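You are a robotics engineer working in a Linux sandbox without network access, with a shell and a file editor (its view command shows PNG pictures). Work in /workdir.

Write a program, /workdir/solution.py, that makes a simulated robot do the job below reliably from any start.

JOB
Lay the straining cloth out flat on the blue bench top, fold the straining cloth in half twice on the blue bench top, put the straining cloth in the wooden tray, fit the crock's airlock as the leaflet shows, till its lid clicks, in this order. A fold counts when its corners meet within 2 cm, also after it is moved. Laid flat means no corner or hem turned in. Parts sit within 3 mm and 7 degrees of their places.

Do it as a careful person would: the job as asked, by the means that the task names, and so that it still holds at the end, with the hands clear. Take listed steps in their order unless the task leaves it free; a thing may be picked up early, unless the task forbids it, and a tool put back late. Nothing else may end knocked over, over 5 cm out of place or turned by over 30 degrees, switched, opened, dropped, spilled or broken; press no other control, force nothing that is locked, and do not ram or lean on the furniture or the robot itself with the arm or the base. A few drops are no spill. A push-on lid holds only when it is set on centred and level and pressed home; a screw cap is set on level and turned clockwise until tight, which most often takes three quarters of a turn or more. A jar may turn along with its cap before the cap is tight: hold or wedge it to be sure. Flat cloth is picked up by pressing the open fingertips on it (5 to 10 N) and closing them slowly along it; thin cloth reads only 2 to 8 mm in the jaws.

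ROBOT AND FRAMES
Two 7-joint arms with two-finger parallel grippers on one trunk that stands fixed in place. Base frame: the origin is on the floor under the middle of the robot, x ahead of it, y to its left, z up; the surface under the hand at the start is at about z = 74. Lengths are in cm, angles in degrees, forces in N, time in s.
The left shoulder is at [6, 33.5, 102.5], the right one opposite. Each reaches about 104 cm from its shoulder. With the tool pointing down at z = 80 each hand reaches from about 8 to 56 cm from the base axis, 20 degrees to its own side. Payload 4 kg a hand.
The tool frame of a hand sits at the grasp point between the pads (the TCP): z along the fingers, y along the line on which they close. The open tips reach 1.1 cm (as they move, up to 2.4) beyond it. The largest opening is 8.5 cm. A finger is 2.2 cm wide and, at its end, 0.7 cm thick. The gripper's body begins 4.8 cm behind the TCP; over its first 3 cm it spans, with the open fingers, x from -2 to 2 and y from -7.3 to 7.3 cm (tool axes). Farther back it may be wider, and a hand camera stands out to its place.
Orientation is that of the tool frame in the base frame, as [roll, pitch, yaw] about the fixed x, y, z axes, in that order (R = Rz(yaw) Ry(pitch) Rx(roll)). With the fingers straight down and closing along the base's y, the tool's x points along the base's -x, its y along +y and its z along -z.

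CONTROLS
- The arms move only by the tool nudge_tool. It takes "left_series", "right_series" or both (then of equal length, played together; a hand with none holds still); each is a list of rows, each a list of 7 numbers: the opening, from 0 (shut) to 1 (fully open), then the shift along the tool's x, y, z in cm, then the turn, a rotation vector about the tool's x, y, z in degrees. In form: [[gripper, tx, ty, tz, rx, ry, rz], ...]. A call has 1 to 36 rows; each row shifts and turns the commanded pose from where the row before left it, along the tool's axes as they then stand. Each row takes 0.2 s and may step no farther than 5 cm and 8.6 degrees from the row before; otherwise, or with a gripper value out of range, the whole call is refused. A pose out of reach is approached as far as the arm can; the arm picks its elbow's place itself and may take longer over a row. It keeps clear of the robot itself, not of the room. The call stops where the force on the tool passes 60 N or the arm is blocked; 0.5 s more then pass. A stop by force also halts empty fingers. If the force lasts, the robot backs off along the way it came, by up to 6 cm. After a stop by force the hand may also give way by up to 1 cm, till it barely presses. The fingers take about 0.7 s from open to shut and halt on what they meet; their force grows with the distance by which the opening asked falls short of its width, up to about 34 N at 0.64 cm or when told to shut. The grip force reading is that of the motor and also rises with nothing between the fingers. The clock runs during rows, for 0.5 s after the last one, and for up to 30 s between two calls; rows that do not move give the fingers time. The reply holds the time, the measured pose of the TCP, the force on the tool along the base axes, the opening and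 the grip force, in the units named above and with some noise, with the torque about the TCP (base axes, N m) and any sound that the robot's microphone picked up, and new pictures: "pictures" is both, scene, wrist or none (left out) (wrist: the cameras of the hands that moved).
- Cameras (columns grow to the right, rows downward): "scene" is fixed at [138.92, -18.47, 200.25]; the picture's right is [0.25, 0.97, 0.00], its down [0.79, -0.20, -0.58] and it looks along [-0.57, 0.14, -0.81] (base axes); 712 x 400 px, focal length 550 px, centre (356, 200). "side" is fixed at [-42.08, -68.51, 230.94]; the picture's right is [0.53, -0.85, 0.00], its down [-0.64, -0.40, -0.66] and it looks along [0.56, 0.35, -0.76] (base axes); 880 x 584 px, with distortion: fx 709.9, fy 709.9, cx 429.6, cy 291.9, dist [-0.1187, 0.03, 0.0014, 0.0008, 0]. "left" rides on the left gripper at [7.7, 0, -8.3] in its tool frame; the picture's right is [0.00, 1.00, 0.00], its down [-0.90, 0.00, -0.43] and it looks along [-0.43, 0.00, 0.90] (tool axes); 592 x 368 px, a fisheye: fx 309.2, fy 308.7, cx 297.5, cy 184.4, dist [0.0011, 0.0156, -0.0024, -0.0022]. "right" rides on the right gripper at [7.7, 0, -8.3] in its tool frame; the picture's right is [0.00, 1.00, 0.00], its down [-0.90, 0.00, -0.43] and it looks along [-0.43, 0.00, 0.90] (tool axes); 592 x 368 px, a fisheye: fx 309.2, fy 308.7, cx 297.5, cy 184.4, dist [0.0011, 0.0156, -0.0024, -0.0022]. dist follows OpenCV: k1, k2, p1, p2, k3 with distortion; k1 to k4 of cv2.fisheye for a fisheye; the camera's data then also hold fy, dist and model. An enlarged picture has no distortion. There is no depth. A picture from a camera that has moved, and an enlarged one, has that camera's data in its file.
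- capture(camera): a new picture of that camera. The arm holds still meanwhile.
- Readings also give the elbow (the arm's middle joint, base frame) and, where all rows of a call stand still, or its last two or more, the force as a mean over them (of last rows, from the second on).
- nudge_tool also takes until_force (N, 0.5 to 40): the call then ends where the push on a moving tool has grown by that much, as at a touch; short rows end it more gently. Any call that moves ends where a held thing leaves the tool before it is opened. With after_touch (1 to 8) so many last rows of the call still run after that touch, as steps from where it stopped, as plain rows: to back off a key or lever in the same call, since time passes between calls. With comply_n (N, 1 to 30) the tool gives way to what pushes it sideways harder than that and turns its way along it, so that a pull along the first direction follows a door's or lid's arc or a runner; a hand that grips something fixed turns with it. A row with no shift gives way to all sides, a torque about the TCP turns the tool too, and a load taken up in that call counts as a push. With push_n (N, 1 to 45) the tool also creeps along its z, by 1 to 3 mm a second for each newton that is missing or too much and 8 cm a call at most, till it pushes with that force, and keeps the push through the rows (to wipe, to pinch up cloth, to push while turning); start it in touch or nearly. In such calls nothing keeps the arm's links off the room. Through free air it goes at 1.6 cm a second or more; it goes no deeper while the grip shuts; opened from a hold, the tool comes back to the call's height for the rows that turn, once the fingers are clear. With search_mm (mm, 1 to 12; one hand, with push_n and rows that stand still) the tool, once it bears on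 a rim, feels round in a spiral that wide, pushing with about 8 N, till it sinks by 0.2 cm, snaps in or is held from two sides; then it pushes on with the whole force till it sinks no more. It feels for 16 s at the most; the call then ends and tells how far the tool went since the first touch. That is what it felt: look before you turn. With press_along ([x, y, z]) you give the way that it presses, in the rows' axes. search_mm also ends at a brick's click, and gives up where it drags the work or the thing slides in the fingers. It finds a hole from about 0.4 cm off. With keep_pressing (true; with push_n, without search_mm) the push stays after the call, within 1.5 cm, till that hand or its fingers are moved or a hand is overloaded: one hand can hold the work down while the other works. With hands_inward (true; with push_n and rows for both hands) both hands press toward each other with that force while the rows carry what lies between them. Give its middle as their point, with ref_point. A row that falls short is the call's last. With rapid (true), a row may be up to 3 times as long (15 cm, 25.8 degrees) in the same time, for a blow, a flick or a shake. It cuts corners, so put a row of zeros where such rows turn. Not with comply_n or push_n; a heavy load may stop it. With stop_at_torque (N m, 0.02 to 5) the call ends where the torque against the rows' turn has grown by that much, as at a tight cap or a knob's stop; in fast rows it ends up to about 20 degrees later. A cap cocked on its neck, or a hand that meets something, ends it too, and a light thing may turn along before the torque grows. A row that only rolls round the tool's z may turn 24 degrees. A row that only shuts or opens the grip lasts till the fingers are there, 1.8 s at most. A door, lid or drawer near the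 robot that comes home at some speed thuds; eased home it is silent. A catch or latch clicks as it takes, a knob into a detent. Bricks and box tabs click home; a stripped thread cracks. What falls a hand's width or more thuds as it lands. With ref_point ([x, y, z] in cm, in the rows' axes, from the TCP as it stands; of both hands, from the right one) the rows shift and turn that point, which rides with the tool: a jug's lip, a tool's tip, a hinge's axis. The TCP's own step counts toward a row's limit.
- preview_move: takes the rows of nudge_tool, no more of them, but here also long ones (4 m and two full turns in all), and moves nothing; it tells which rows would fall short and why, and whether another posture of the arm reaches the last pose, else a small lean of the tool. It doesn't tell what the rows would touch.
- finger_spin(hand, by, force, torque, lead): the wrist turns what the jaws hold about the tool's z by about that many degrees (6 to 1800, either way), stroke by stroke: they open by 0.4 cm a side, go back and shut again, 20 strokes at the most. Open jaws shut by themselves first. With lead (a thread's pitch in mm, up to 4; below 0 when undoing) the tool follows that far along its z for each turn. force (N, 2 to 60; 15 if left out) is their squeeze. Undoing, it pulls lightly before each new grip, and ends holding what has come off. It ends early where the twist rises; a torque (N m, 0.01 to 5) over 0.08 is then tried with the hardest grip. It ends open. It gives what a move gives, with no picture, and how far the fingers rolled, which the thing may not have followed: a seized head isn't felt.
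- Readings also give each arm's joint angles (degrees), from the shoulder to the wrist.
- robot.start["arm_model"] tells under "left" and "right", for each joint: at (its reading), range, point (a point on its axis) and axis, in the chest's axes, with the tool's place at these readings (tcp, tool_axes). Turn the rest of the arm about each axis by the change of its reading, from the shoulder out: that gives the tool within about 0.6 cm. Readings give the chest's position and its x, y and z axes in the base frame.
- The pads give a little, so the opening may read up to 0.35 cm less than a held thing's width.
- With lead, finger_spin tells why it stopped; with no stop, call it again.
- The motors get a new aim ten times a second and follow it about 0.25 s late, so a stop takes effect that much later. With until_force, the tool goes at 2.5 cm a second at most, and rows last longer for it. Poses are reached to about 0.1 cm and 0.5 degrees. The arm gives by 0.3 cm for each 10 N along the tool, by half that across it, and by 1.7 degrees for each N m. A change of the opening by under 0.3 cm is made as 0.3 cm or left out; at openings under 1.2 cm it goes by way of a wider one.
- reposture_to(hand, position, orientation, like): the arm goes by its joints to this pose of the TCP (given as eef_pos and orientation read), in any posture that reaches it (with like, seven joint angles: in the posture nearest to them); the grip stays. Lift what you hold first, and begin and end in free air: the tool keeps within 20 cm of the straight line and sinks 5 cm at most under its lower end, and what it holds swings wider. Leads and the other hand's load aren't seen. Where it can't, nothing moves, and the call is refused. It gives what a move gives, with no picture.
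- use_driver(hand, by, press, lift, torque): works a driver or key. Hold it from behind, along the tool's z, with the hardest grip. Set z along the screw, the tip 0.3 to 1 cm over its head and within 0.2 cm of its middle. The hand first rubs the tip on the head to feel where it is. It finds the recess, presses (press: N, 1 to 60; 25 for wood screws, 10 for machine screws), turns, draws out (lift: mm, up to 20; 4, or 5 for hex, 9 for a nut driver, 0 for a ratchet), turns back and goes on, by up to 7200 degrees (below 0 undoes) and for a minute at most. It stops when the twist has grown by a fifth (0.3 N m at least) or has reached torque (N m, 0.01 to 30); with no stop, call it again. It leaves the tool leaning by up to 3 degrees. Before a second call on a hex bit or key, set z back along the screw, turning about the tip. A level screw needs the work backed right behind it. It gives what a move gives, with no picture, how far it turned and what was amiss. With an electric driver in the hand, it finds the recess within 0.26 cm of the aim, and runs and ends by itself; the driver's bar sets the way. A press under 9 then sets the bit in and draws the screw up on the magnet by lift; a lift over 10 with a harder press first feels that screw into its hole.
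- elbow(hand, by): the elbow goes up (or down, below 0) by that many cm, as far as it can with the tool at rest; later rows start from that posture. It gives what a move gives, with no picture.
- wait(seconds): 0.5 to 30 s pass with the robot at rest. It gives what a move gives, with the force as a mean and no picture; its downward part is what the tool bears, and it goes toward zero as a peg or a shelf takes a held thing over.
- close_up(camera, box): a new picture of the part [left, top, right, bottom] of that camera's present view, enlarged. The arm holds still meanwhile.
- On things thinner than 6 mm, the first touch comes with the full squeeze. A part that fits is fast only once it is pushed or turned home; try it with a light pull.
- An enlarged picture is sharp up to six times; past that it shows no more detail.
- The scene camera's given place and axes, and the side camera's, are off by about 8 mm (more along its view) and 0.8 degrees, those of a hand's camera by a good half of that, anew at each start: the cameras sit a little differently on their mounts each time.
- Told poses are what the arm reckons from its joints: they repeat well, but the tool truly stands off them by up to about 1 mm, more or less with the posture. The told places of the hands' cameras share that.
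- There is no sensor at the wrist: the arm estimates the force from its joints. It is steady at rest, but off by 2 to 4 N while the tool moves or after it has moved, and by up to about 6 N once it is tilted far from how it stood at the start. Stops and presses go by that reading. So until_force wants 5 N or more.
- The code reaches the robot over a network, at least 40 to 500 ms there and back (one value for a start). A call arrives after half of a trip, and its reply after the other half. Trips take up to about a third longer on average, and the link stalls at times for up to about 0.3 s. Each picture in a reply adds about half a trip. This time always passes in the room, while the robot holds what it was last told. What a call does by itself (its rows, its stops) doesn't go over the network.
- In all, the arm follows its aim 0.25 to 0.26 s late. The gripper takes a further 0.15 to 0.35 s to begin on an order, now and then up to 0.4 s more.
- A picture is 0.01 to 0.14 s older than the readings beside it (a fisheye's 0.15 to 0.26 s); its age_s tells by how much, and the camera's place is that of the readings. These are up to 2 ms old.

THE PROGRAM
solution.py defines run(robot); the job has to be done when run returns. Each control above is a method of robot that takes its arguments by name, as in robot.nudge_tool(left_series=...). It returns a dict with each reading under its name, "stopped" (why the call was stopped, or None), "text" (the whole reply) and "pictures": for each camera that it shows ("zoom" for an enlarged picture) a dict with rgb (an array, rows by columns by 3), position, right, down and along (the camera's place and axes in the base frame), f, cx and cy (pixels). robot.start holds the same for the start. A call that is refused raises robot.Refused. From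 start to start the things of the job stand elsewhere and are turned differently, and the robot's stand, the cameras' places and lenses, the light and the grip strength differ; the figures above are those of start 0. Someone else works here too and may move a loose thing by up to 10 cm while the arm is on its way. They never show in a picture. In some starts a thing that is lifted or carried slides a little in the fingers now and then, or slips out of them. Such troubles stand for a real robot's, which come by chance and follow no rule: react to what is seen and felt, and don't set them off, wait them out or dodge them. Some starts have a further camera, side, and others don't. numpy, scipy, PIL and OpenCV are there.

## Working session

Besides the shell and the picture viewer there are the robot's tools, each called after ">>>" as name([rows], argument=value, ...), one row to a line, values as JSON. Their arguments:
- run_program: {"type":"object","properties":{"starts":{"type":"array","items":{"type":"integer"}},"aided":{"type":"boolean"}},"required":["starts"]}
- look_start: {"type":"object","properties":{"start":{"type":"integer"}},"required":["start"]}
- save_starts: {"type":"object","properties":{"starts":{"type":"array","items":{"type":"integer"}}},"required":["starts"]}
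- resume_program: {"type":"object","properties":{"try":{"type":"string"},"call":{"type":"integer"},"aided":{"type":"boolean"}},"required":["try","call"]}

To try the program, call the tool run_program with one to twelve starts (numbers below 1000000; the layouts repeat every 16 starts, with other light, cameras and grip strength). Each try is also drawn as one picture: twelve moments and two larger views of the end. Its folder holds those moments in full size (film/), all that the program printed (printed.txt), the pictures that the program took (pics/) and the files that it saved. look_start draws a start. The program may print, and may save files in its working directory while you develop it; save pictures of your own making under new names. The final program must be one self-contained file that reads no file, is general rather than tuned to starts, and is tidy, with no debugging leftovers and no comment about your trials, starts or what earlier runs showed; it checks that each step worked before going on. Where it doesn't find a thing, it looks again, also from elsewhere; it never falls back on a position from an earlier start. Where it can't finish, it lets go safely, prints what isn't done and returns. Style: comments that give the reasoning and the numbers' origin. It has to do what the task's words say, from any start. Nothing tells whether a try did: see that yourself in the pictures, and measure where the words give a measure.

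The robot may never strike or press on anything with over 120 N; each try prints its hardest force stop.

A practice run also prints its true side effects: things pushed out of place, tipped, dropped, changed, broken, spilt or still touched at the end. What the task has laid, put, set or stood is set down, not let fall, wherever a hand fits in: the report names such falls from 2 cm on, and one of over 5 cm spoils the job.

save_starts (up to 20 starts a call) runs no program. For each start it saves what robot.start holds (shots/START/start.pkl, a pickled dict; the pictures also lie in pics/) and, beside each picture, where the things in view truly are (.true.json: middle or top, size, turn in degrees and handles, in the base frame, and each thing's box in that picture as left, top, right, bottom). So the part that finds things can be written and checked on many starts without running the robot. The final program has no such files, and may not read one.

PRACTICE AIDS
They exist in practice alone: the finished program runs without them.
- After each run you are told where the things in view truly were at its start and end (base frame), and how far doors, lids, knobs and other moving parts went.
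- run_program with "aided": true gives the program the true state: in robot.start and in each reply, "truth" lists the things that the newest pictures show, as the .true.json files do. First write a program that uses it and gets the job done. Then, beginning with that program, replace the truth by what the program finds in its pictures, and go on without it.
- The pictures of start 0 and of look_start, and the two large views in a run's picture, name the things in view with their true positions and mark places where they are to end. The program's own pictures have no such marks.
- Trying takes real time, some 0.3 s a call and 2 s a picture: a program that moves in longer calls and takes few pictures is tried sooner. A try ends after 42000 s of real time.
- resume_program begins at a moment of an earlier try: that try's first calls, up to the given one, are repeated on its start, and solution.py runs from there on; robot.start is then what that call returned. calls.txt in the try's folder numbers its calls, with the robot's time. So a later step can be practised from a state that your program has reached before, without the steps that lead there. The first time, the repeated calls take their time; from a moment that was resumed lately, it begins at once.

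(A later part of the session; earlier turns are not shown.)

View /workdir/v/a.png

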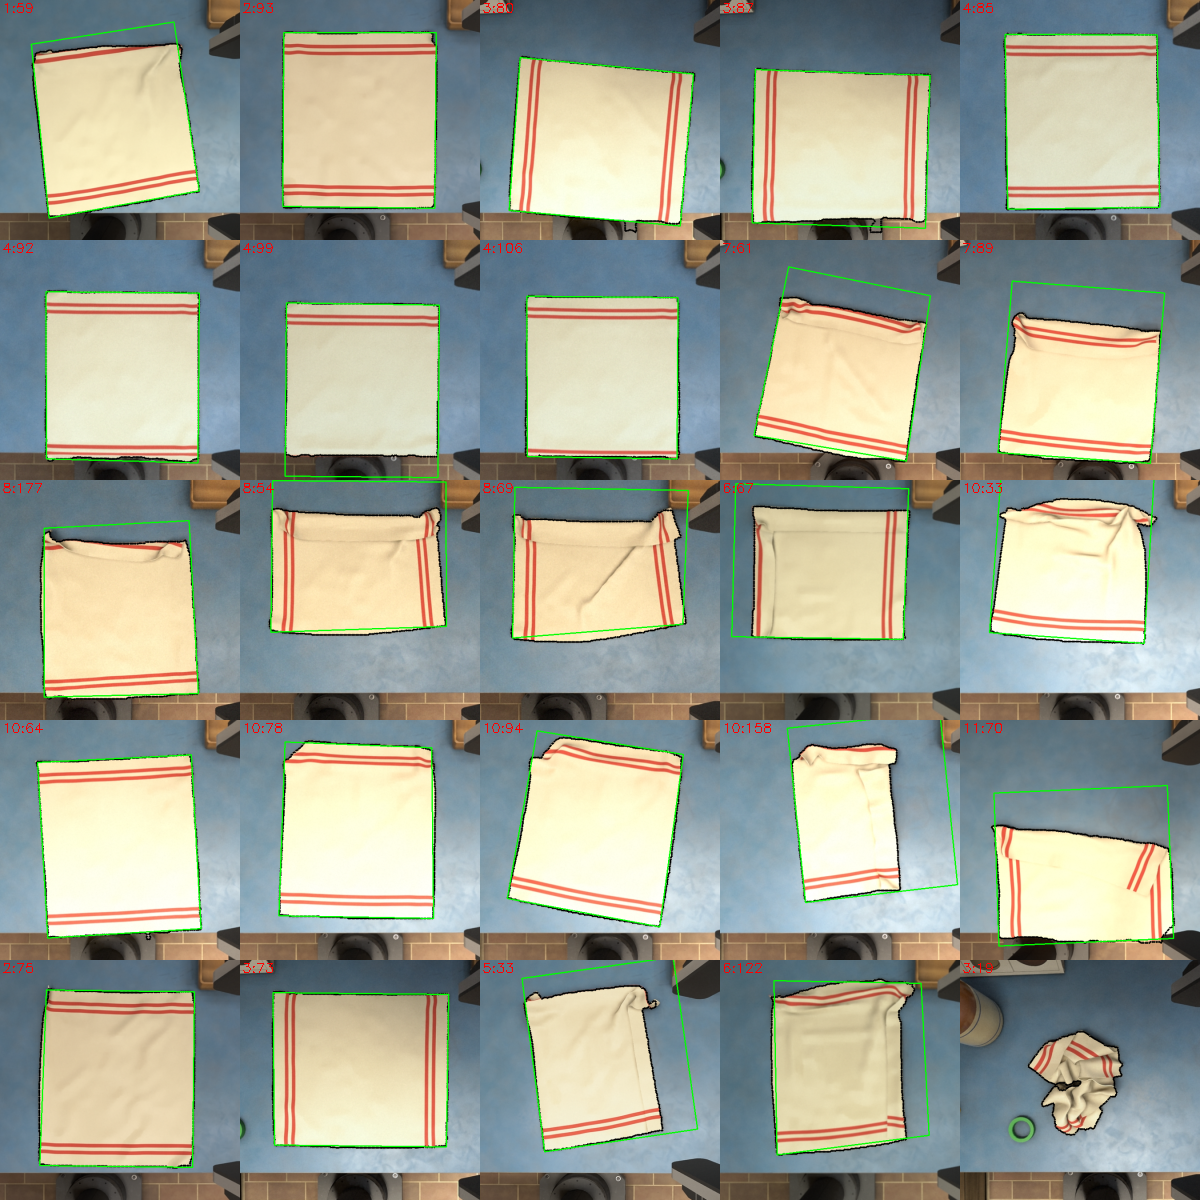

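```bash
cd /workdir; ls; wc -l src/*; cat mk.sh; cat dev/wrap.py
```

```text
__pycache__
chk.py
cm.py
dev
dv.py
ed.py
kin.py
log.txt
mk.sh
mock.py
mock2.py
mont.py
pics
r.sh
runs
shots
show.py
sl.py
solution.py
src
src_015
start0
sum7.py
t1.py
t2.py
t3.py
t4.py
t5.py
t6.py
v
  197 src/a_geom.py
  153 src/b_arms.py
  197 src/c_see.py
  143 src/d_find.py
   44 src/e_circle.py
  117 src/f_cloth_see.py
  142 src/g_site.py
  488 src/h_cloth.py
  256 src/i_airlock.py
   46 src/j_run.py
 1783 total
#!/bin/bash
# mk.sh dev [extra.py] | final
cd /workdir
if [ "$1" = final ]; then cat src/*.py | grep -v '#DEV$' > solution.py; else cat src/*.py dev/wrap.py $2 > solution.py; fi
python3 -m py_compile solution.py && wc -l solution.py; awk 'length>120{print FILENAME": "FNR}' src/*.py


# ================================================================= development wrapper
import pickle, traceback, sys as _sys, time as _time, builtins as _b
np.set_printoptions(precision=2, suppress=True, linewidth=220)
_LOG = open('log.txt', 'w'); _REC = []; _P = None
def print(*a, **k):
    _b.print(*a, file=_LOG, **k); _LOG.flush()
def _where():
    f = _sys._getframe(2); names = []
    while f and f.f_code.co_name != 'run':
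        if f.f_code.co_name not in ('play', 'go', 'aim', 'call', '<lambda>', '_run'): names.append(f.f_code.co_name)
        f = f.f_back
    return '<'.join(names[:3])
class Proxy:
    def __init__(s, robot):
        s.r, s.start, s.Refused, s.n, s.T, s.t = robot, robot.start, robot.Refused, 0, {}, 0
        s.truth(robot.start); s.last = robot.start
    def truth(s, r):
        s.now = {t['name'] + ('_top' if 'top' in t else ''): t for t in r.pop('truth', [])}; s.T.update(s.now)
    def __getattr__(s, name):
        def call(**k):
            s.n += 1; w = _where()
            if name == 'close_up' and 'see_cloth' in w and s.last['time'] > CLOTH_CAP: raise TimeoutError('cloth cap')
            if s.last['time'] > CAP: raise TimeoutError('cap')
            try: r = getattr(s.r, name)(**k)
            except s.r.Refused as e:
                print('  #%d %s %s REFUSED %s' % (s.n, name, w, str(e)[:300])); raise
            if r.get('pictures'):
                s.truth(r); _REC.append(dict(n=s.n, where=w, pictures=r['pictures'], truth=s.now, pose={h: (s.last[h + '_eef_pos'], s.last[h + '_orientation'], s.last[h + '_finger_gap']) for h in HANDS}))
                pickle.dump(_REC[-1], open('rec%03d.pkl' % s.n, 'wb')); _REC.pop()
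                print('  #%d %s %s' % (s.n, name, w))
            elif 'left_eef_pos' in r:
                s.last = r; hs = [h for h in HANDS if h + '_series' in k or k.get('hand') == h]
                extra = [l[:230] for l in r['text'].split('\n') if l and not l.startswith(('left_', 'right_', 'time', 'chest', 'left joints', 'right joints', 'stops so far'))]
                print('  #%d t%.1f %s' % (s.n, r['time'], w), *['%s p%s F%s g%.2f/%d J%s' % (h[0], np.round(r[h + '_eef_pos'], 1).tolist(), np.round(r[h + '_contact_force']).astype(int).tolist(), r[h + '_finger_gap'], r[h + '_gripper_force'], np.round(r[h + '_joint angles']).astype(int).tolist()) for h in hs], *extra, sep=' | ')
            return r
        return call
def _cloth():
    t = _P.now.get('straining cloth')
    return 'TRUE %s top %s open %s' % (t['own_corners'], t['top_z'], t['lies_open']) if t else 'no truth'
def peek(tag):
    if not PEEK: return
    cam = 'side' if 'side' in _P.start['pictures'] else 'scene'
    _P.capture(camera=cam); print('PEEK', tag, _cloth())
def note(cloth, outline):
    print('SEEN', cloth and 'open %.2f' % cloth.open, outline and 'angle %.1f size %s gaps %s sides %s spill %.1f corners %s' % (outline.angle, outline.size, outline.gaps.round(1), (sides_of(outline) - np.tile(outline.size[::-1], 2)).round(1), outline.spill, outline.corners.round(1).tolist()), '\n    ', _cloth())
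    if cloth is not None and _P.n:
        P = cloth.plan; im = P.rgb.copy(); px = lambda p: tuple(((p - P.origin) * P.density).astype(int)[::-1].tolist())
        for p in cloth.rim[::4]: cv2.circle(im, px(p), 1, (0, 0, 0), -1)
        for k in range(4 if outline else 0): cv2.line(im, px(outline.corners[k]), px(outline.corners[k - 1]), (0, 255, 0), 1)
        cv2.imwrite('c%03d.jpg' % _P.n, im[::-1, ::-1, ::-1])
def note_round(guess, circle, free):
    near = sorted((t for t in _P.now.values() if 'foot_top_z' in t), key=lambda t: distance(np.r_[t['centre'][:2], t['foot_top_z'][1]], guess))[:1]
    print('ROUND guess', np.array(guess), 'got', circle.centre, 'axis', circle.axis, '%.2f' % circle.support, free and ('free', free.centre, round(float(free.support), 2)), [(t['name'], t['centre'], t['foot_top_z'], t['tilt']) for t in near])
_run, _cloth_job = run, put_cloth_away
def put_cloth_away(site, to_do):
    try:
        if DO_CLOTH: _cloth_job(site, to_do)
    except Exception:
        print('CLOTH FAILED', traceback.format_exc())
    print('CLOTH END', _P.last['time'], to_do, _P.T.get('straining cloth'))
def run(robot):
    global _P
    _P = Proxy(robot)
    try: _run(_P)
    except Exception: print('CRASH', traceback.format_exc())
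    print('END', _P.last['time'])
PEEK = DO_CLOTH = True

CLOTH_CAP, CAP = 430, 620
```

```bash
cd /workdir; cat src/a_geom.py src/b_arms.py
```

```text
"""Lay the straining cloth flat, fold it twice, put it in the tray, then fit the crock's airlock.

Everything is found with the two hand cameras. Lengths are in cm, angles in degrees, forces in N, all in the
base frame. "Near" and "far" are as the robot sees them.
"""
import math
from collections import namedtuple

import cv2
import numpy as np
from scipy import ndimage as ndi
from scipy.cluster.hierarchy import fcluster, linkage
from scipy.optimize import least_squares, minimize
from scipy.spatial.transform import Rotation as Rot

HANDS = ('left', 'right')
SIDE = {'left': 1, 'right': -1}
AHEAD, LEFT, UP = np.eye(3)

# From the robot's description.
TOP = 74.0                              # the bench top
OPEN = 8.5                              # largest opening
TIP = 2.4                               # shut fingertips beyond the tool point
FINGER_HALF, FINGER_THICK = 1.1, 0.7
CAMERA = np.array([7.7, 0, -8.3])       # hand camera in the tool frame
CAMERA_TILT = 25.5                      # its axis against the fingers
# From the arm model: the wrist lies 31 cm behind the tool point, and the elbow's range keeps it between 24 and
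# 73.5 cm from the shoulder. A few cm are kept in hand at either end.
WRIST, NEAREST, FARTHEST = 31.0, 29.0, 69.0
UPPER_ARM, FOREARM = 42.0, 31.4


class Trouble(Exception):
    """A step did not do what it should."""


# ------------------------------------------------------------------------------------------------ geometry

def unit(v):
    v = np.asarray(v, float)
    return v / (np.linalg.norm(v) + 1e-9)


def distance(a, b):
    return np.linalg.norm(np.asarray(a) - np.asarray(b), axis=-1)


def heading(angle):
    return np.array([math.cos(math.radians(angle)), math.sin(math.radians(angle))])


def angle_of(v):
    return math.degrees(math.atan2(v[1], v[0]))


def wrap(angle, period=360):
    return (angle + period / 2) % period - period / 2


def across(v):
    """v turned a quarter to the left."""
    return np.array([-v[1], v[0]])


def turned(axis, angle):
    return Rot.from_rotvec(unit(axis) * angle, degrees=True).as_matrix()


def spun(points, angle):
    return np.asarray(points) @ turned(UP, angle)[:2, :2].T


def angle_between(R0, R1):
    return math.degrees(Rot.from_matrix(R0.T @ R1).magnitude())


def grid(reach, step):
    """Offsets that fill a square."""
    line = np.arange(-reach, reach + step / 2, step)
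    return np.stack(np.meshgrid(line, line), -1).reshape(-1, 2)


# ---------------------------------------------------------------------------------------------- hand poses

# A waypoint: tool point, tool axes, opening and least number of rows. None keeps what there is.
Way = namedtuple('Way', 'p R gap rows', defaults=(None, None, None, 1))


def shoulder(hand):
    return np.array([6, 33.5 * SIDE[hand], 102.5])


def downward(azimuth=0.0, lean=0.0):
    """Fingers down, the camera toward the azimuth, and the fingers leaning that way too."""
    return turned(UP, azimuth) @ turned(LEFT, -lean) @ np.diag([1.0, -1, -1])


def sideways(hand, dip, roll=0.0, toe=0.0):
    """Fingers toward the other hand, dip below level and toe toward the far side.

    At roll 0 the pads face up and down and the camera is on the far side; rolling to -180 takes it round
    underneath, the way that the edge of a cloth turns as it is folded away from the robot.
    """
    s = SIDE[hand]
    return turned(UP, s * toe) @ turned(AHEAD, s * (dip - 90)) @ downward(-s * roll)


def swing_and_roll(hand, R):
    """R as a swing of the fingers from straight down and a roll about them, which follows the last joint."""
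    axis = np.cross(-UP, R[:, 2])
    swing = unit(axis) * math.degrees(math.atan2(np.linalg.norm(axis), -R[2, 2]))
    azimuth = angle_of(Rot.from_rotvec(-swing, degrees=True).apply(R[:, 0]))
    return np.r_[swing, wrap(-SIDE[hand] * azimuth + 22) - 22]


def from_swing_and_roll(hand, turn):
    return Rot.from_rotvec(turn[:3], degrees=True).as_matrix() @ downward(-SIDE[hand] * turn[3])


def tip_length(gap):
    """The fingers move on a linkage: 2.4 cm beyond the tool point when shut, 1.1 when open."""
    return np.interp(gap, [0, 2.6, 4.24, 6.45, OPEN], [TIP, 2.38, 2.22, 1.79, 1.09])


def tip_at(tip, R, gap=None, rows=1):
    """The waypoint at which the fingers, when shut, end at tip."""
    return Way(np.asarray(tip, float) - TIP * R[:, 2], R, gap, rows)


def above(xy, height, R, gap=0.0):
    """The waypoint with the middle of the fingertips over xy and their lowest edge so high over the bench."""
    lowest = FINGER_HALF * abs(R[2, 0]) + (gap / 2 + FINGER_THICK) * abs(R[2, 1])
    return Way(np.r_[xy, TOP + height + lowest] - tip_length(gap) * R[:, 2], R, gap)


def touching(xy, height, R, gap=0.0):
    """As above, but with that end of leaning fingertips over xy which touches first."""
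    return above(xy + R[:2, 0] * FINGER_HALF * np.clip(R[2, 0] / 0.1, -1, 1), height, R, gap)


def strain(hand, way):
    """By about how many cm the arm would have to stretch or fold too far, or bring the wrist in too near.

    The upper arm has to lean forward by 8 degrees: where it stands upright, the shoulder's joints line up and swing.
    """
    reach = way.p - WRIST * way.R[:, 2] - shoulder(hand)
    span = np.linalg.norm(reach)
    lean = math.acos(reach[2] / span) - math.acos(min(1, (UPPER_ARM ** 2 + span ** 2 - FOREARM ** 2)
                                                      / (2 * UPPER_ARM * span)))
    return max(0.0, span - FARTHEST, NEAREST - span, (math.radians(8) - lean) * UPPER_ARM)


def eased(hand, way):
    """The waypoint, moved level toward the shoulder or away from it as far as the arm needs."""
    inward = unit((shoulder(hand) - way.p + WRIST * way.R[:, 2]) * (1, 1, 0))
    return min((way._replace(p=way.p + inward * k) for k in sorted(range(-10, 25), key=abs)),
               key=lambda each: strain(hand, each))


def within_reach(hand, tip, R, toward=None):
    """R, with the fingers leaned away from the shoulder, or in a given direction, as little as reaches tip."""
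    axis = np.cross(np.asarray(tip) - shoulder(hand) if toward is None else toward, UP)
    for lean in range(0, 57, 2):
        leaned = turned(axis, lean) @ R
        if distance(tip - (TIP + WRIST) * leaned[:, 2], shoulder(hand)) < FARTHEST:
            break
    return leaned


def hand_balls(way):
    """Centres and radii of balls that cover fingers, linkage, body, wrist and cameras."""
    gap = way.gap or 0.0
    tip = tip_length(gap)
    finger = [(gap / 2 + 0.3, tip - 0.8, 1.1), (gap / 2 + 0.6, tip - 2.5, 1.3), (gap / 2 + 1.3, tip - 4.5, 1.7),
              (3.6 + gap * 0.2, -5.0, 2.0), (3.6 + gap * 0.2, -7.0, 2.1)]
    balls = np.array([(0, s * y, z, r) for s in (1, -1) for y, z, r in finger]
                     + [(0, 0, -9, 4.0), (0, 0, -13, 4.5), (0, 0, -18, 4.7), (0, 0, -24, 4.7), (0, 0, -30, 5.0),
                        (8.2, 0, -9.0, 2.6), (5.5, 2.5, -15.5, 2.6), (5.5, -2.5, -15.5, 2.6)])
    return way.p + balls[:, :3] @ way.R.T, balls[:, 3]


def clearance(way, posts):
    """Least gap between a hand and upright cylinders (x, y, radius, top)."""
    centres, radii = hand_balls(way)
    least = 99.0
    for x, y, radius, top in posts:
        beside, over = distance(centres[:, :2], (x, y)) - radius, centres[:, 2] - top
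        gaps = np.where((beside > 0) & (over > 0), np.hypot(beside, over), np.maximum(beside, over))
        least = min(least, (gaps - radii).min())
    return least


def hands_apart(one, other):
    (a, ra), (b, rb) = hand_balls(one), hand_balls(other)
    return (distance(a[:, None], b[None]) - ra[:, None] - rb[None]).min()


# -------------------------------------------------------------------------------------------------- motion

class Arms:
    """Turns waypoints in the base frame into the rows of nudge_tool, and keeps track of what was commanded."""

    # Above the crock and out of the other hand's way.
    REST = {hand: Way(np.array([49.0, 31 * SIDE[hand], 102]), downward(), OPEN) for hand in HANDS}

    def __init__(self, robot):
        self.robot, self.last = robot, robot.start
        self.opening = {hand: min(OPEN, self.gap(hand)) for hand in HANDS}
        self.p, self.R, self.turn = {}, {}, {}
        for hand in HANDS:
            self.aim_from(hand, *self.pose(hand)[:2], roll=self.joints(hand)[6])

    def pose(self, hand):
        R = Rot.from_euler('xyz', self.last[hand + '_orientation'], degrees=True).as_matrix()
        return Way(np.array(self.last[hand + '_eef_pos'], float), R, self.gap(hand))

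    def joints(self, hand):
        return np.array(self.last[hand + '_joint angles'], float)

    def gap(self, hand):
        return self.last[hand + '_finger_gap']

    def tip(self, hand):
        return self.p[hand] + TIP * self.R[hand][:, 2]

    def aim_from(self, hand, p, R, roll=None):
        """Take p and R as the commanded pose, with the roll that is nearest to the one so far."""
        turn = swing_and_roll(hand, R)
        roll = self.turn[hand][3] if roll is None else roll
        turn[3] = roll + wrap(turn[3] - roll)
        self.p[hand], self.R[hand], self.turn[hand] = p, R, turn

    def shifted(self, hand, by, gap=None, rows=1):
        return Way(self.p[hand] + by, None, gap, rows)

    def raised(self, hand, z):
        rise = z - self.p[hand][2]
        return Way(eased(hand, Way(self.p[hand] + rise * UP, self.R[hand])).p) if rise > 0 else None

    def rows_to(self, ways, step):
        """Rows that take each hand straight to its waypoint, all hands arriving together."""
        ends, count = {}, 1
        for hand, way in ways.items():
            p = self.p[hand] if way.p is None else way.p
            turn = self.turn[hand] if way.R is None else swing_and_roll(hand, way.R)
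            tenths = [from_swing_and_roll(hand, each) for each in np.linspace(self.turn[hand], turn, 11)]
            angle = 10 * max(map(angle_between, tenths, tenths[1:]))        # a row may turn 8.6 degrees
            count = max(count, way.rows, math.ceil(distance(p, self.p[hand]) / step), math.ceil(angle / 8.3))
            ends[hand] = (p, turn)
        rows = {hand: [] for hand in ways}
        for hand, (p, turn) in ends.items():
            if ways[hand].gap is not None:
                self.opening[hand] = float(np.clip(ways[hand].gap, 0, OPEN))
            for each in np.linspace(self.turn[hand], turn, count + 1)[1:]:
                R = from_swing_and_roll(hand, each)
                rotation = Rot.from_matrix(self.R[hand].T @ R).as_rotvec(degrees=True)
                row = np.r_[self.opening[hand] / OPEN, self.R[hand].T @ (p - self.p[hand]) / count, rotation]
                rows[hand].append(row.tolist())
                self.R[hand] = R
            self.p[hand], self.turn[hand] = p, turn
        return rows

    def play(self, plan, step=4.8, **options):
        """Play a list of waypoints for each hand. Returns why the move ended early, if it did."""
        rows = {hand: [] for hand in plan}
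        for ways in zip(*plan.values()):
            if any(ways):
                for hand, more in self.rows_to({hand: way or Way() for hand, way in zip(plan, ways)}, step).items():
                    rows[hand] += more
        count = len(next(iter(rows.values())))
        size = math.ceil(count / math.ceil(count / 36))
        for first in range(0, count, size):
            series = {hand + '_series': rows[hand][first:first + size] for hand in plan}
            self.last = self.robot.nudge_tool(**series, **options)
            stopped = self.last['stopped'] or ('out of reach' if 'out of reach' in self.last['text'] else None)
            if stopped:
                break
        if stopped or 'push_n' in options:
            for hand in plan:
                p, R = self.pose(hand)[:2]
                # Along the tool the arm gives 0.3 cm for 10 N, and the pads a little more.
                give = 0.04 * (R[:, 2] @ self.last[hand + '_contact_force']) if 'push_n' in options else 0.0
                steady = angle_between(R, self.R[hand]) < 3
                self.aim_from(hand, p - give * R[:, 2], self.R[hand] if steady else R,
                              roll=None if steady else self.joints(hand)[6] - 40)
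        return stopped

    def go(self, plan, step=4.8, within=0.6):
        """A move through free air, checked against the readings and corrected."""
        stopped = self.play(plan, step)
        aims = {hand: Way(self.p[hand], self.R[hand]) for hand in plan}
        for attempt in range(4):
            if stopped:
                raise Trouble('a move was stopped: ' + stopped[:80])
            errors = {hand: max(distance(self.pose(hand).p, aim.p),
                                angle_between(self.pose(hand).R, aim.R) * within / 1.5)
                      for hand, aim in aims.items()}
            off = [hand for hand in plan if errors[hand] > within]
            if not off:
                return
            if attempt == 3 or attempt and max(errors.values()) > 3:
                break
            if attempt:                                 # the first time, the arm may just be late
                for hand in off:
                    self.aim_from(hand, *self.pose(hand)[:2])
            stopped = self.play({hand: [aims[hand]] for hand in off}, min(step, 3))
        for hand in off:
            self.aim_from(hand, *self.pose(hand)[:2])
        if max(errors.values()) > 1.5:
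            raise Trouble('the %s hand did not get where it should' % off[0])

    def lift_elbow(self, hand, beyond):
        """Elbows drift down and out, toward the wall, as the hands turn. The third joint tells how far."""
        if abs(self.joints(hand)[2]) > beyond:
            try:
                self.last = self.robot.elbow(hand=hand, by=30)
            except self.robot.Refused:
                pass

    def flipped(self, hand):
        """Whether shoulder or wrist have gone over into a posture with less room."""
        q = self.joints(hand)
        return q[1] < 0 or q[5] < 0 or abs(q[2]) > 70

    def rest(self, hands=HANDS):
        """Up and back to the resting place, with the elbow up and the wrist bent down."""
        def way_home(hand):
            return [self.raised(hand, 98), self.REST[hand]]

        if self.play({hand: way_home(hand) for hand in hands}):
            for hand in hands:
                self.play({hand: way_home(hand)})
        for hand in hands:
            rest = self.REST[hand]
            if self.flipped(hand) or distance(self.pose(hand).p, rest.p) > 3:
                orientation = Rot.from_matrix(rest.R).as_euler('xyz', degrees=True).tolist()
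                self.last = self.robot.reposture_to(hand=hand, position=rest.p.tolist(), orientation=orientation,
                                                    like=[0, 20, 0, 85, 0, 75, 0])
                self.aim_from(hand, *self.pose(hand)[:2], roll=0)
            self.lift_elbow(hand, 35)

    def squeeze(self, hands):
        """On thin cloth the fingers often halt with a weak grip; easing them and shutting again gives the full one."""
        for _ in range(3):
            weak = [hand for hand in hands if self.last[hand + '_gripper_force'] < 18]
            if weak:
                self.play({hand: [Way(gap=max(0.33, self.gap(hand) + 0.08), rows=3), Way(gap=0, rows=3)]
                           for hand in weak})
```

```bash
cd /workdir; cat src/c_see.py src/d_find.py src/e_circle.py
```

```text
# ------------------------------------------------------------------------------------------------- cameras

class Picture:
    """A picture taken from a hand's pose, the camera moved by its mount's error (shift and turn, tool frame)."""

    def __init__(self, data, pose, error=np.zeros(6)):
        self.data, self.rgb, self.pose = data, data['rgb'], pose
        self.position = np.asarray(data['position']) + pose.R @ error[:3]
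        axes = np.c_[data['right'], data['down'], data['along']]
        self.axes = Rot.from_rotvec(pose.R @ error[3:], degrees=True).as_matrix() @ axes

    def project(self, points):
        x, y, z = np.moveaxis((np.asarray(points) - self.position) @ self.axes, -1, 0)
        data = self.data
        if data.get('model') == 'fisheye':
            radius = np.hypot(x, y) + 1e-9
            angle = np.arctan2(radius, z)
            scale = angle * (1 + sum(k * angle ** (2 * n + 2) for n, k in enumerate(data['dist']))) / radius
        else:
            scale = 1 / np.maximum(z, 1e-3)
        return np.stack([data['cx'] + data['f'] * x * scale, data['cy'] + data.get('fy', data['f']) * y * scale], -1)

    def on_level(self, points, z):
        """Where points seem to lie if they are taken to be at the height z."""
        rays = np.asarray(points) - self.position
        return self.position[:2] + rays[..., :2] * (z - self.position[2]) / rays[..., 2:]


def sample(image, rows, columns):
    return ndi.map_coordinates(image, [rows, columns], order=1, mode='nearest')


def mount_error(data, pose):
    """The error of a hand camera's told place, from where the pads of the open fingers show in its picture.

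    Work is done close to the fingers, and there this leaves less than 1 mm.
    """
    # Outline of a pad in the tool frame: outer front edge, tip, inner edge of the tip, inner back edge. The
    # tip's front corner is rounded, so the outline runs a quarter of a cm inside the pad's full width.
    corners = np.array([(0.84, 5.11, 0.35), (0.84, 5.11, 1.05), (0.84, 4.26, 1.05), (-1.1, 4.26, 1.05),
                        (-1.1, 4.26, -2.5)])
    points, ahead = [], []
    for s in (1, -1):
        for a, b, count in zip(corners * (1, s, 1), corners[1:] * (1, s, 1), (4, 6, 12, 16)):
            points += [a + (b - a) * k for k in np.linspace(0.2, 0.8, count)]
            ahead += [unit(b - a) * 0.05 * s] * count
    R, told = pose.R, Picture(data, pose)
    points = pose.p + np.array(points) @ R.T
    along = told.project(points + np.array(ahead) @ R.T) - told.project(points)
    outward = np.c_[-along[:, 1], along[:, 0]] / np.linalg.norm(along, axis=1)[:, None]
    light = cv2.GaussianBlur(data['rgb'].max(2).astype(np.float32) + 15, (0, 0), 0.8)

    def brightening(image, pixels, width):
        outer, inner = pixels + outward * width, pixels - outward * width
        return sample(image, outer[..., 1], outer[..., 0]) - sample(image, inner[..., 1], inner[..., 0])

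    # A coarse search over shifts of three times the stated error, then a fit to the edges themselves.
    best, error = -1, None
    for depth in np.arange(-1.6, 1.61, 0.2):
        shifts = np.c_[grid(1.3, 0.07), np.full(len(grid(1.3, 0.07)), depth)] @ told.axes.T
        scores = np.clip(brightening(np.log(light), told.project(points - shifts[:, None]), 2.5), -0.3, 0.4).mean(1)
        if scores.max() > best:
            best, error = scores.max(), np.r_[R.T @ shifts[scores.argmax()], 0, 0, 0]
    for reach in (4, 3):
        pixels = Picture(data, pose, error).project(points)
        steps = np.arange(-reach, reach + 0.01, 0.1)
        rise = brightening(light, pixels + steps[:, None, None] * outward, 0.7)
        edges, clear = pixels + steps[rise.argmax(0), None] * outward, rise.max(0) > 8

        def misfit(e):
            off = ((Picture(data, pose, e).project(points) - edges) * outward).sum(1)
            return np.r_[off * clear, e / 0.33]         # the mounts are good to about 0.33 cm and degrees an axis

        error = least_squares(misfit, error, loss='soft_l1').x
    return error


def disk(radius):
    return cv2.getStructuringElement(cv2.MORPH_ELLIPSE, (2 * round(radius) + 1,) * 2)


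def largest(mask):
    labels, count = ndi.label(mask)
    return labels == np.bincount(labels[mask]).argmax() if count else mask


class Plan:
    """A picture seen from straight above, as if everything in it lay at the height z."""

    def __init__(self, picture, centre, half, z=TOP, density=10):
        self.picture, self.z, self.density = picture, z, density
        self.origin = np.asarray(centre[:2], float) - half
        rows, columns = (np.ones(2) * half * 2 * density).astype(int)
        self.points = self.place(np.stack(np.mgrid[:rows, :columns], -1))
        points = np.dstack([self.points, np.full((rows, columns), z)])
        pixels = picture.project(points).astype(np.float32)
        self.rgb = cv2.remap(picture.rgb, pixels[..., 0], pixels[..., 1], cv2.INTER_LINEAR,
                             borderMode=cv2.BORDER_REPLICATE)
        self.seen = ((pixels > 1) & (pixels < np.array(picture.rgb.shape[1::-1]) - 2)).all(2)
        rays = (points - picture.position) / distance(points, picture.position)[..., None]
        for ball, radius in list(zip(*hand_balls(picture.pose)))[:10]:      # the hand's own fingers
            self.seen &= rays @ unit(ball - picture.position) < math.cos(radius / distance(ball, picture.position))
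        # Colours are log ratios, which shade doesn't change, and the bench's blue takes out the camera's cast:
        # against white it has 0.28 more blue and 0.18 more green than red.
        light = np.log(cv2.GaussianBlur(self.rgb.astype(np.float32), (0, 0), 0.8) + 3)
        ratios = light[..., :1] - light[..., [2, 1]]
        blue = (ratios[..., 0] < -0.12) & self.seen
        cast = np.median(ratios[blue], 0) + (0.28, 0.18) if blue.mean() > 0.05 else (0, 0)
        self.warm, self.red = np.moveaxis(ratios - cast, -1, 0)
        self.hue, self.strength = np.degrees(np.arctan2(self.red, self.warm)), np.hypot(self.red, self.warm)
        self.light = light.max(2) - (np.median(light.max(2)[blue]) if blue.any() else light.mean())

    def place(self, cells):
        return self.origin + np.asarray(cells) / self.density

    def at(self, layer, points):
        cells = (np.asarray(points) - self.origin) * self.density
        return sample(layer.astype(np.float32), cells[..., 0], cells[..., 1])

    def coloured(self, hues, least):
        return (self.hue > hues[0]) & (self.hue < hues[1]) & (self.strength > least) & self.seen

    def bench(self):
        return (self.warm < -0.08) & (self.red > -0.42) & (self.light > -0.8) & self.seen

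    def morph(self, mask, operation, radius):
        return cv2.morphologyEx(mask.astype(np.uint8), operation, disk(radius * self.density)) > 0

    def rim(self, mask):
        contours = cv2.findContours(mask.astype(np.uint8), cv2.RETR_EXTERNAL, cv2.CHAIN_APPROX_NONE)[0]
        return self.place(max(contours, key=len)[:, 0, ::-1])

    def hidden_by(self, posts):
        """What upright cylinders (x, y, radius, top) cover in this view."""
        mask = np.zeros(self.seen.shape, np.uint8)
        for x, y, radius, top in posts:
            rings = [np.r_[(x, y) + radius * heading(a), z] for a in range(0, 360, 30) for z in (TOP, top)]
            cells = (self.picture.on_level(rings, self.z) - self.origin) * self.density
            cv2.fillConvexPoly(mask, cv2.convexHull(cells[:, ::-1].round().astype(np.int32)), 1)
        return mask > 0


class Eyes:
    """The two hand cameras."""

    def __init__(self, arms):
        self.arms = arms
        self.error = {hand: np.zeros(6) for hand in HANDS}
        # Whole pictures with the fingers wide open.
        self.plain = {hand: [Picture(arms.robot.start['pictures'][hand], arms.pose(hand))] for hand in HANDS}

    def viewpoint(self, hand, position, azimuth=0.0, lean=CAMERA_TILT):
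        """The waypoint that puts the camera at position. Where it stays short of that, it leans toward there."""
        R = downward(azimuth, lean)
        camera = eased(hand, Way(position - R @ CAMERA, R)).p + R @ CAMERA
        short = (position - camera)[:2] @ heading(azimuth)
        R = downward(azimuth, lean + math.degrees(math.atan2(short, camera[2] - TOP)))
        return eased(hand, Way(camera - R @ CAMERA, R, OPEN))

    def aim(self, ways):
        """Go up, over to the waypoints, and let the arms come to rest: a picture is up to 0.26 s old."""
        arms = self.arms
        for last_go in (False, True):
            try:
                arms.go({hand: [arms.raised(hand, 100), way, Way()] for hand, way in ways.items()})
                if last_go or not any(map(arms.flipped, ways)):
                    return
            except Trouble:
                if last_go:
                    raise
            arms.rest(list(ways))

    def whole(self, hand):
        data = self.arms.robot.capture(camera=hand)['pictures'][hand]
        picture = Picture(data, self.arms.pose(hand), self.error[hand])
        if picture.pose.gap > OPEN - 0.1:
            self.plain[hand].append(picture)
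        return picture

    def calibrate(self, hand):
        """Returns the pictures taken so far, corrected. In their mean the background fades and the fingers stay."""
        last, mean = self.plain[hand][-1], np.mean([each.rgb for each in self.plain[hand]], 0)
        self.error[hand] = mount_error(dict(last.data, rgb=mean), last.pose)
        self.plain[hand] = [Picture(each.data, each.pose, self.error[hand]) for each in self.plain[hand]]
        return self.plain[hand][1:]

    def enlarged(self, hand, centre, half):
        """An enlarged picture of the level square around centre."""
        pose, earlier = self.arms.pose(hand), self.plain[hand][0]
        square = np.asarray(centre) + np.c_[grid(half, half), np.zeros(9)]
        pixels = earlier.project(earlier.pose.p + (square - pose.p) @ pose.R @ earlier.pose.R.T)
        size = np.array(earlier.rgb.shape[1::-1])
        low = np.clip(pixels.min(0), 0, size - 40)
        box = np.r_[low, np.clip(pixels.max(0), low + 40, size)].astype(int)
        reply = self.arms.robot.close_up(camera=hand, box=box.tolist())
        return Picture(reply['pictures']['zoom'], pose, self.error[hand])

# ------------------------------------------------------------------------------------------ finding things

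# Sizes as measured in the pictures. The bench stands square to the robot, with walls behind and on the left and
# the leaflet on its last third.
BENCH_LENGTH, BENCH_DEPTH, LEAFLET = 125.6, 69.6, 43.0
TRAY_SIDE, TRAY_WALL, TRAY_FLOOR, TRAY_TOP = 26.5, 0.8, 74.4, 77.5
NECK_TOP = 89.2

Bench = namedtuple('Bench', 'edge right left')          # x of the near edge, y of the two ends
Tray = namedtuple('Tray', 'centre angle size')          # size along the angle and across it

# Radius and height of what shows from above, its hues and their least strength. The cup is white.
Look = namedtuple('Look', 'radius height hues strength')
LOOKS = {'crock': Look(5.5, 8.8, (16, 34), 0.35), 'ring': Look(2.75, 1.0, (-140, -50), 0.13),
         'lid': Look(2.05, 2.2, (33, 60), 0.4), 'block': Look(3.4, 3.0, (8, 28), 0.3),
         'bung': Look(1.75, 2.8, (24, 42), 0.6), 'cup': Look(1.7, 4.5, None, 0.45),
         'float': Look(0.9, 3.4, (-25, 16), 0.2)}


def border(plan, axis, sign):
    """About where the blue top begins, coming along an axis from below (sign 1) or above (-1), if that shows."""
    blue = largest(plan.morph(plan.bench(), cv2.MORPH_OPEN, 0.6))
    blue, seen, places = (np.moveaxis(layer, axis, 0)[::sign] for layer in (blue, plan.seen, plan.points[..., axis]))
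    first, lines = blue.argmax(0), np.arange(blue.shape[1])
    usable = (first > 3) & seen[np.maximum(first - 3, 0), lines]
    if usable.sum() < 10 * plan.density:
        return None
    return sign * np.percentile(sign * places[first, lines][usable], 15)    # things and glare only hide the border


def find_bench(pictures):
    plans = [Plan(picture, picture.position, np.array([32, 55]), density=4) for picture in pictures]
    edges, ends = ([place for place in (border(plan, *way) for plan in plans) if place is not None]
                   for way in ((0, 1), (1, -1)))
    if not edges or not ends:
        return None
    return Bench(np.median(edges), max(ends) - BENCH_LENGTH, max(ends))


def edge_near(picture, x, lines, reach):
    """x of the bench's edge: the sharpest change of colour near x along the given lines of y. None if unclear."""
    half = np.ptp(lines) / 2
    plan = Plan(picture, (x, min(lines) + half), np.array([reach, half]) + 0.3, density=20)
    change = np.linalg.norm(ndi.gaussian_filter(plan.rgb.astype(np.float32), (2, 4, 0), order=(1, 0, 0)), axis=2)
    columns = ((np.asarray(lines) - plan.origin[1]) * plan.density).astype(int)
    columns = columns[plan.seen[:, columns].all(0)]
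    places = plan.points[change[:, columns].argmax(0), 0, 0]
    agreeing = abs(places[:, None] - places) < 0.15
    if len(places) < 8 or agreeing.sum(1).max() < 0.4 * len(places):
        return None
    return places[agreeing[agreeing.sum(1).argmax()]].mean()


def find_tray(picture, bench):
    """The tray, if the picture shows all four of its sides."""
    plan = Plan(picture, picture.position, 40, TRAY_TOP, 6)
    x, y = np.moveaxis(picture.on_level(np.dstack([plan.points, np.full(plan.seen.shape, TRAY_TOP)]), TOP), -1, 0)
    on_bench = (x > bench.edge + 0.7) & (x < bench.edge + BENCH_DEPTH - 0.7) & (y > bench.right + 0.7)
    wood = plan.coloured((5, 31), 0.3) & on_bench
    wood = largest(plan.morph(plan.morph(wood, cv2.MORPH_CLOSE, 0.2), cv2.MORPH_OPEN, 0.4))
    if wood.sum() < 150 * plan.density ** 2:
        return None
    rim = plan.rim(wood)
    best = None
    for angle in np.arange(-45, 45, 0.5):
        # Each side is the line that most of the outline lies on, so cloth that touches the tray doesn't count.
        votes, sides = 0, []
        for places in spun(rim, -angle).T:
            bins = np.arange(places.min() - 1, places.max() + 1, 0.1)
            counts = ndi.gaussian_filter1d(np.histogram(places, bins)[0].astype(float), 2)
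            spans = bins[None, :-1] - bins[:-1, None]
            pairs = np.sqrt(counts[:, None] * counts[None]) * (abs(spans - TRAY_SIDE - 0.7) < 2.2)
            votes += pairs.max()
            sides.append(bins[list(np.unravel_index(pairs.argmax(), pairs.shape))] + 0.05)
        if best is None or votes > best[0]:
            best = (votes, angle, np.array(sides))
    _, angle, sides = best
    # Of a wall that faces the camera, the outline shows the foot, which seems nearer to it than the rim.
    nadir, height = spun(picture.position[:2], -angle)[:, None], picture.position[2]
    facing = (sides - nadir) * (1, -1) > 0
    sides = np.where(facing, nadir + (sides - nadir) * (height - TOP) / (height - TRAY_TOP), sides)
    size = sides[:, 1] - sides[:, 0]
    return Tray(spun(sides.mean(1), angle), angle, size) if abs(size - TRAY_SIDE).max() < 1.5 else None


def tray_posts(tray):
    offsets = [offset for offset in grid(1, 0.2) if abs(offset).max() > 0.9]
    return [(*(tray.centre + spun(offset * (tray.size / 2 - 0.8), tray.angle)), 1.2, TRAY_TOP) for offset in offsets]


def posts_of(things):
    """Upright cylinders (x, y, radius, top) round the things; the cup may be standing or lying."""
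    shapes = {'crock': [(5.75, 85), (3.5, 87), (2.0, NECK_TOP)], 'cup': [(2.0, 81), (4.0, 77.4)],
              'block': [(4.4, 77)], 'float': [(0.9, 78)]}
    return [(*xy, radius, top) for name, xy in things.items()
            for radius, top in shapes.get(name, [(LOOKS[name].radius, TOP + LOOKS[name].height)])]


def coloured_like(plan, name):
    look = LOOKS[name]
    if look.hues is None:                               # warmer or lighter than the top round it, glare or not
        warmer, lighter = (layer - ndi.median_filter(layer[::4, ::4], 3 * plan.density).repeat(4, 0).repeat(4, 1)
                           [:len(layer), :layer.shape[1]] for layer in (plan.warm, plan.light))
        return ((warmer > 0.12) | (lighter > 0.2)) & (plan.strength < look.strength)
    return plan.coloured(look.hues, look.strength)


def find_things(pictures, bench, known=(), skip=()):
    """Where the crock and the small things stand, as far as they show. known: posts of what isn't sought.

    Each is sought as a patch of its colour and size with blue top round it, at its own height so that the views
    agree; what has been found hides what lies behind it.
    """
    centre, half, density = (bench.edge + LEAFLET / 2 + 2, bench.left - 35), np.array([LEAFLET / 2 + 6, 37]), 5
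    things, posts = {}, list(known)
    for name, look in LOOKS.items():
        if name in skip:
            continue
        plans = [Plan(picture, centre, half, TOP + look.height, density) for picture in pictures]
        shown = [plan.seen & ~plan.hidden_by(posts) for plan in plans]

        def share(masks, inner, outer):
            radii = np.hypot(*np.mgrid[-40:41, -40:41]) / density
            kernel = ((radii >= inner) & (radii <= outer)).astype(np.float32)
            part, whole = (cv2.filter2D(np.sum(layers, 0, dtype=np.float32), -1, kernel / kernel.sum())
                           for layers in ([mask & each for mask, each in zip(masks, shown)], shown))
            return part / (whole + 0.15)

        own, blue = [coloured_like(plan, name) for plan in plans], [plan.bench() for plan in plans]
        hole = {'ring': 2.0, 'bung': 0.6}.get(name, 0)
        around = (look.radius + 1.2, look.radius + 2.4)
        score = share(own, hole, look.radius - 0.1) * (1 - share(own, *around)) * (0.3 + 0.7 * share(blue, *around))
        if hole:
            score *= 1 - share(own, 0, hole - 0.3) / 2
        x, y = np.moveaxis(plans[0].points, -1, 0)
        score *= (x > bench.edge) & (x < bench.edge + LEAFLET - 1) & (y < bench.left)
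        if score.max() > 0.2:
            things[name] = plans[0].points[largest(score > 0.9 * score.max())].mean(0)
            posts.append((*things[name], look.radius + 0.8, posts_of({name: things[name]})[0][3]))
        print(name, round(float(score.max()), 2), end=' ')  #DEV
    return things


Circle = namedtuple('Circle', 'centre axis support')


def find_round(picture, guess, edges, reach, rise=0.0, tilt=0.0, axis=UP, squeezed=np.zeros(3)):
    """The top of a round thing within reach of guess, rise of its height and tilt degrees of the axis.

    edges are its circles, as radius and depth under the top; of a lower one, only the arc that faces the camera
    shows. Their size in the picture gives their distance, so the height need not be known. Of rubber that is
    squeezed out of round, only what lies within 0.8 cm of its middle in that direction is used.
    """
    light = cv2.GaussianBlur(np.log(picture.rgb.astype(np.float32) + 20), (0, 0), picture.data['f'] / 900)
    ray = np.asarray(guess) - picture.position
    sides = np.array([unit(np.cross(axis, LEFT)), unit(np.cross(axis, np.cross(axis, LEFT)))])
    spokes, radii, depths = (np.array(column) for column in zip(*[
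        (spoke, radius, depth) for radius, depth in edges for spoke in (heading(a) @ sides for a in range(0, 360, 6))
        if (depth < 0.5 or -ray @ spoke > radius + 0.5) and abs(spoke @ squeezed) * radius < 0.8]))

    def support(states, width):
        """A state is a shift in x and y, a rise along the line of sight and two slopes."""
        centres = guess + np.c_[states[:, :2], np.zeros(len(states))] + states[:, 2:3] * ray / ray[2]
        slopes = states[:, 3:] @ sides
        middles = centres[:, None] - depths[:, None] * (axis + slopes)[:, None]
        sloped = spokes - (slopes @ spokes.T)[..., None] * axis
        inner, outer = (cv2.remap(light, picture.project(middles + sloped * (radii[:, None] + offset)).astype('f'),
                                  None, cv2.INTER_LINEAR, borderMode=cv2.BORDER_REPLICATE)
                        for offset in (-width, width))
        step = np.linalg.norm(outer - inner, axis=2)
        return centres, (step / (step + 0.15)).mean(1)

    shifts, levels, slope = grid(reach, 0.07), int(rise / 0.3), math.radians(tilt)
    states = np.array([(*shift, 0.3 * level, 0, 0) for level in range(-levels, levels + 1) for shift in shifts])
    state = states[np.concatenate([support(some, 0.06)[1] for some in np.array_split(states, 20)]).argmax()]
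    if tilt:
        states = state + np.pad(grid(slope, 0.015), ((0, 0), (3, 0)))
        state = states[support(states, 0.06)[1].argmax()]
    limits = np.array([reach + 0.1, reach + 0.1, rise, slope, slope])
    steps = np.array(np.meshgrid(*[[0, -1, 1] if limit else [0] for limit in limits])).reshape(5, -1).T
    for size in 0.8 ** np.arange(14):
        states = np.clip(state + steps * size * (0.04, 0.04, 0.15, 0.02, 0.02), -limits, limits)
        centres, scores = support(states, 0.035)
        state = states[scores.argmax()]
    return Circle(centres[scores.argmax()], unit(axis + state[3:] @ sides), scores.max())
```

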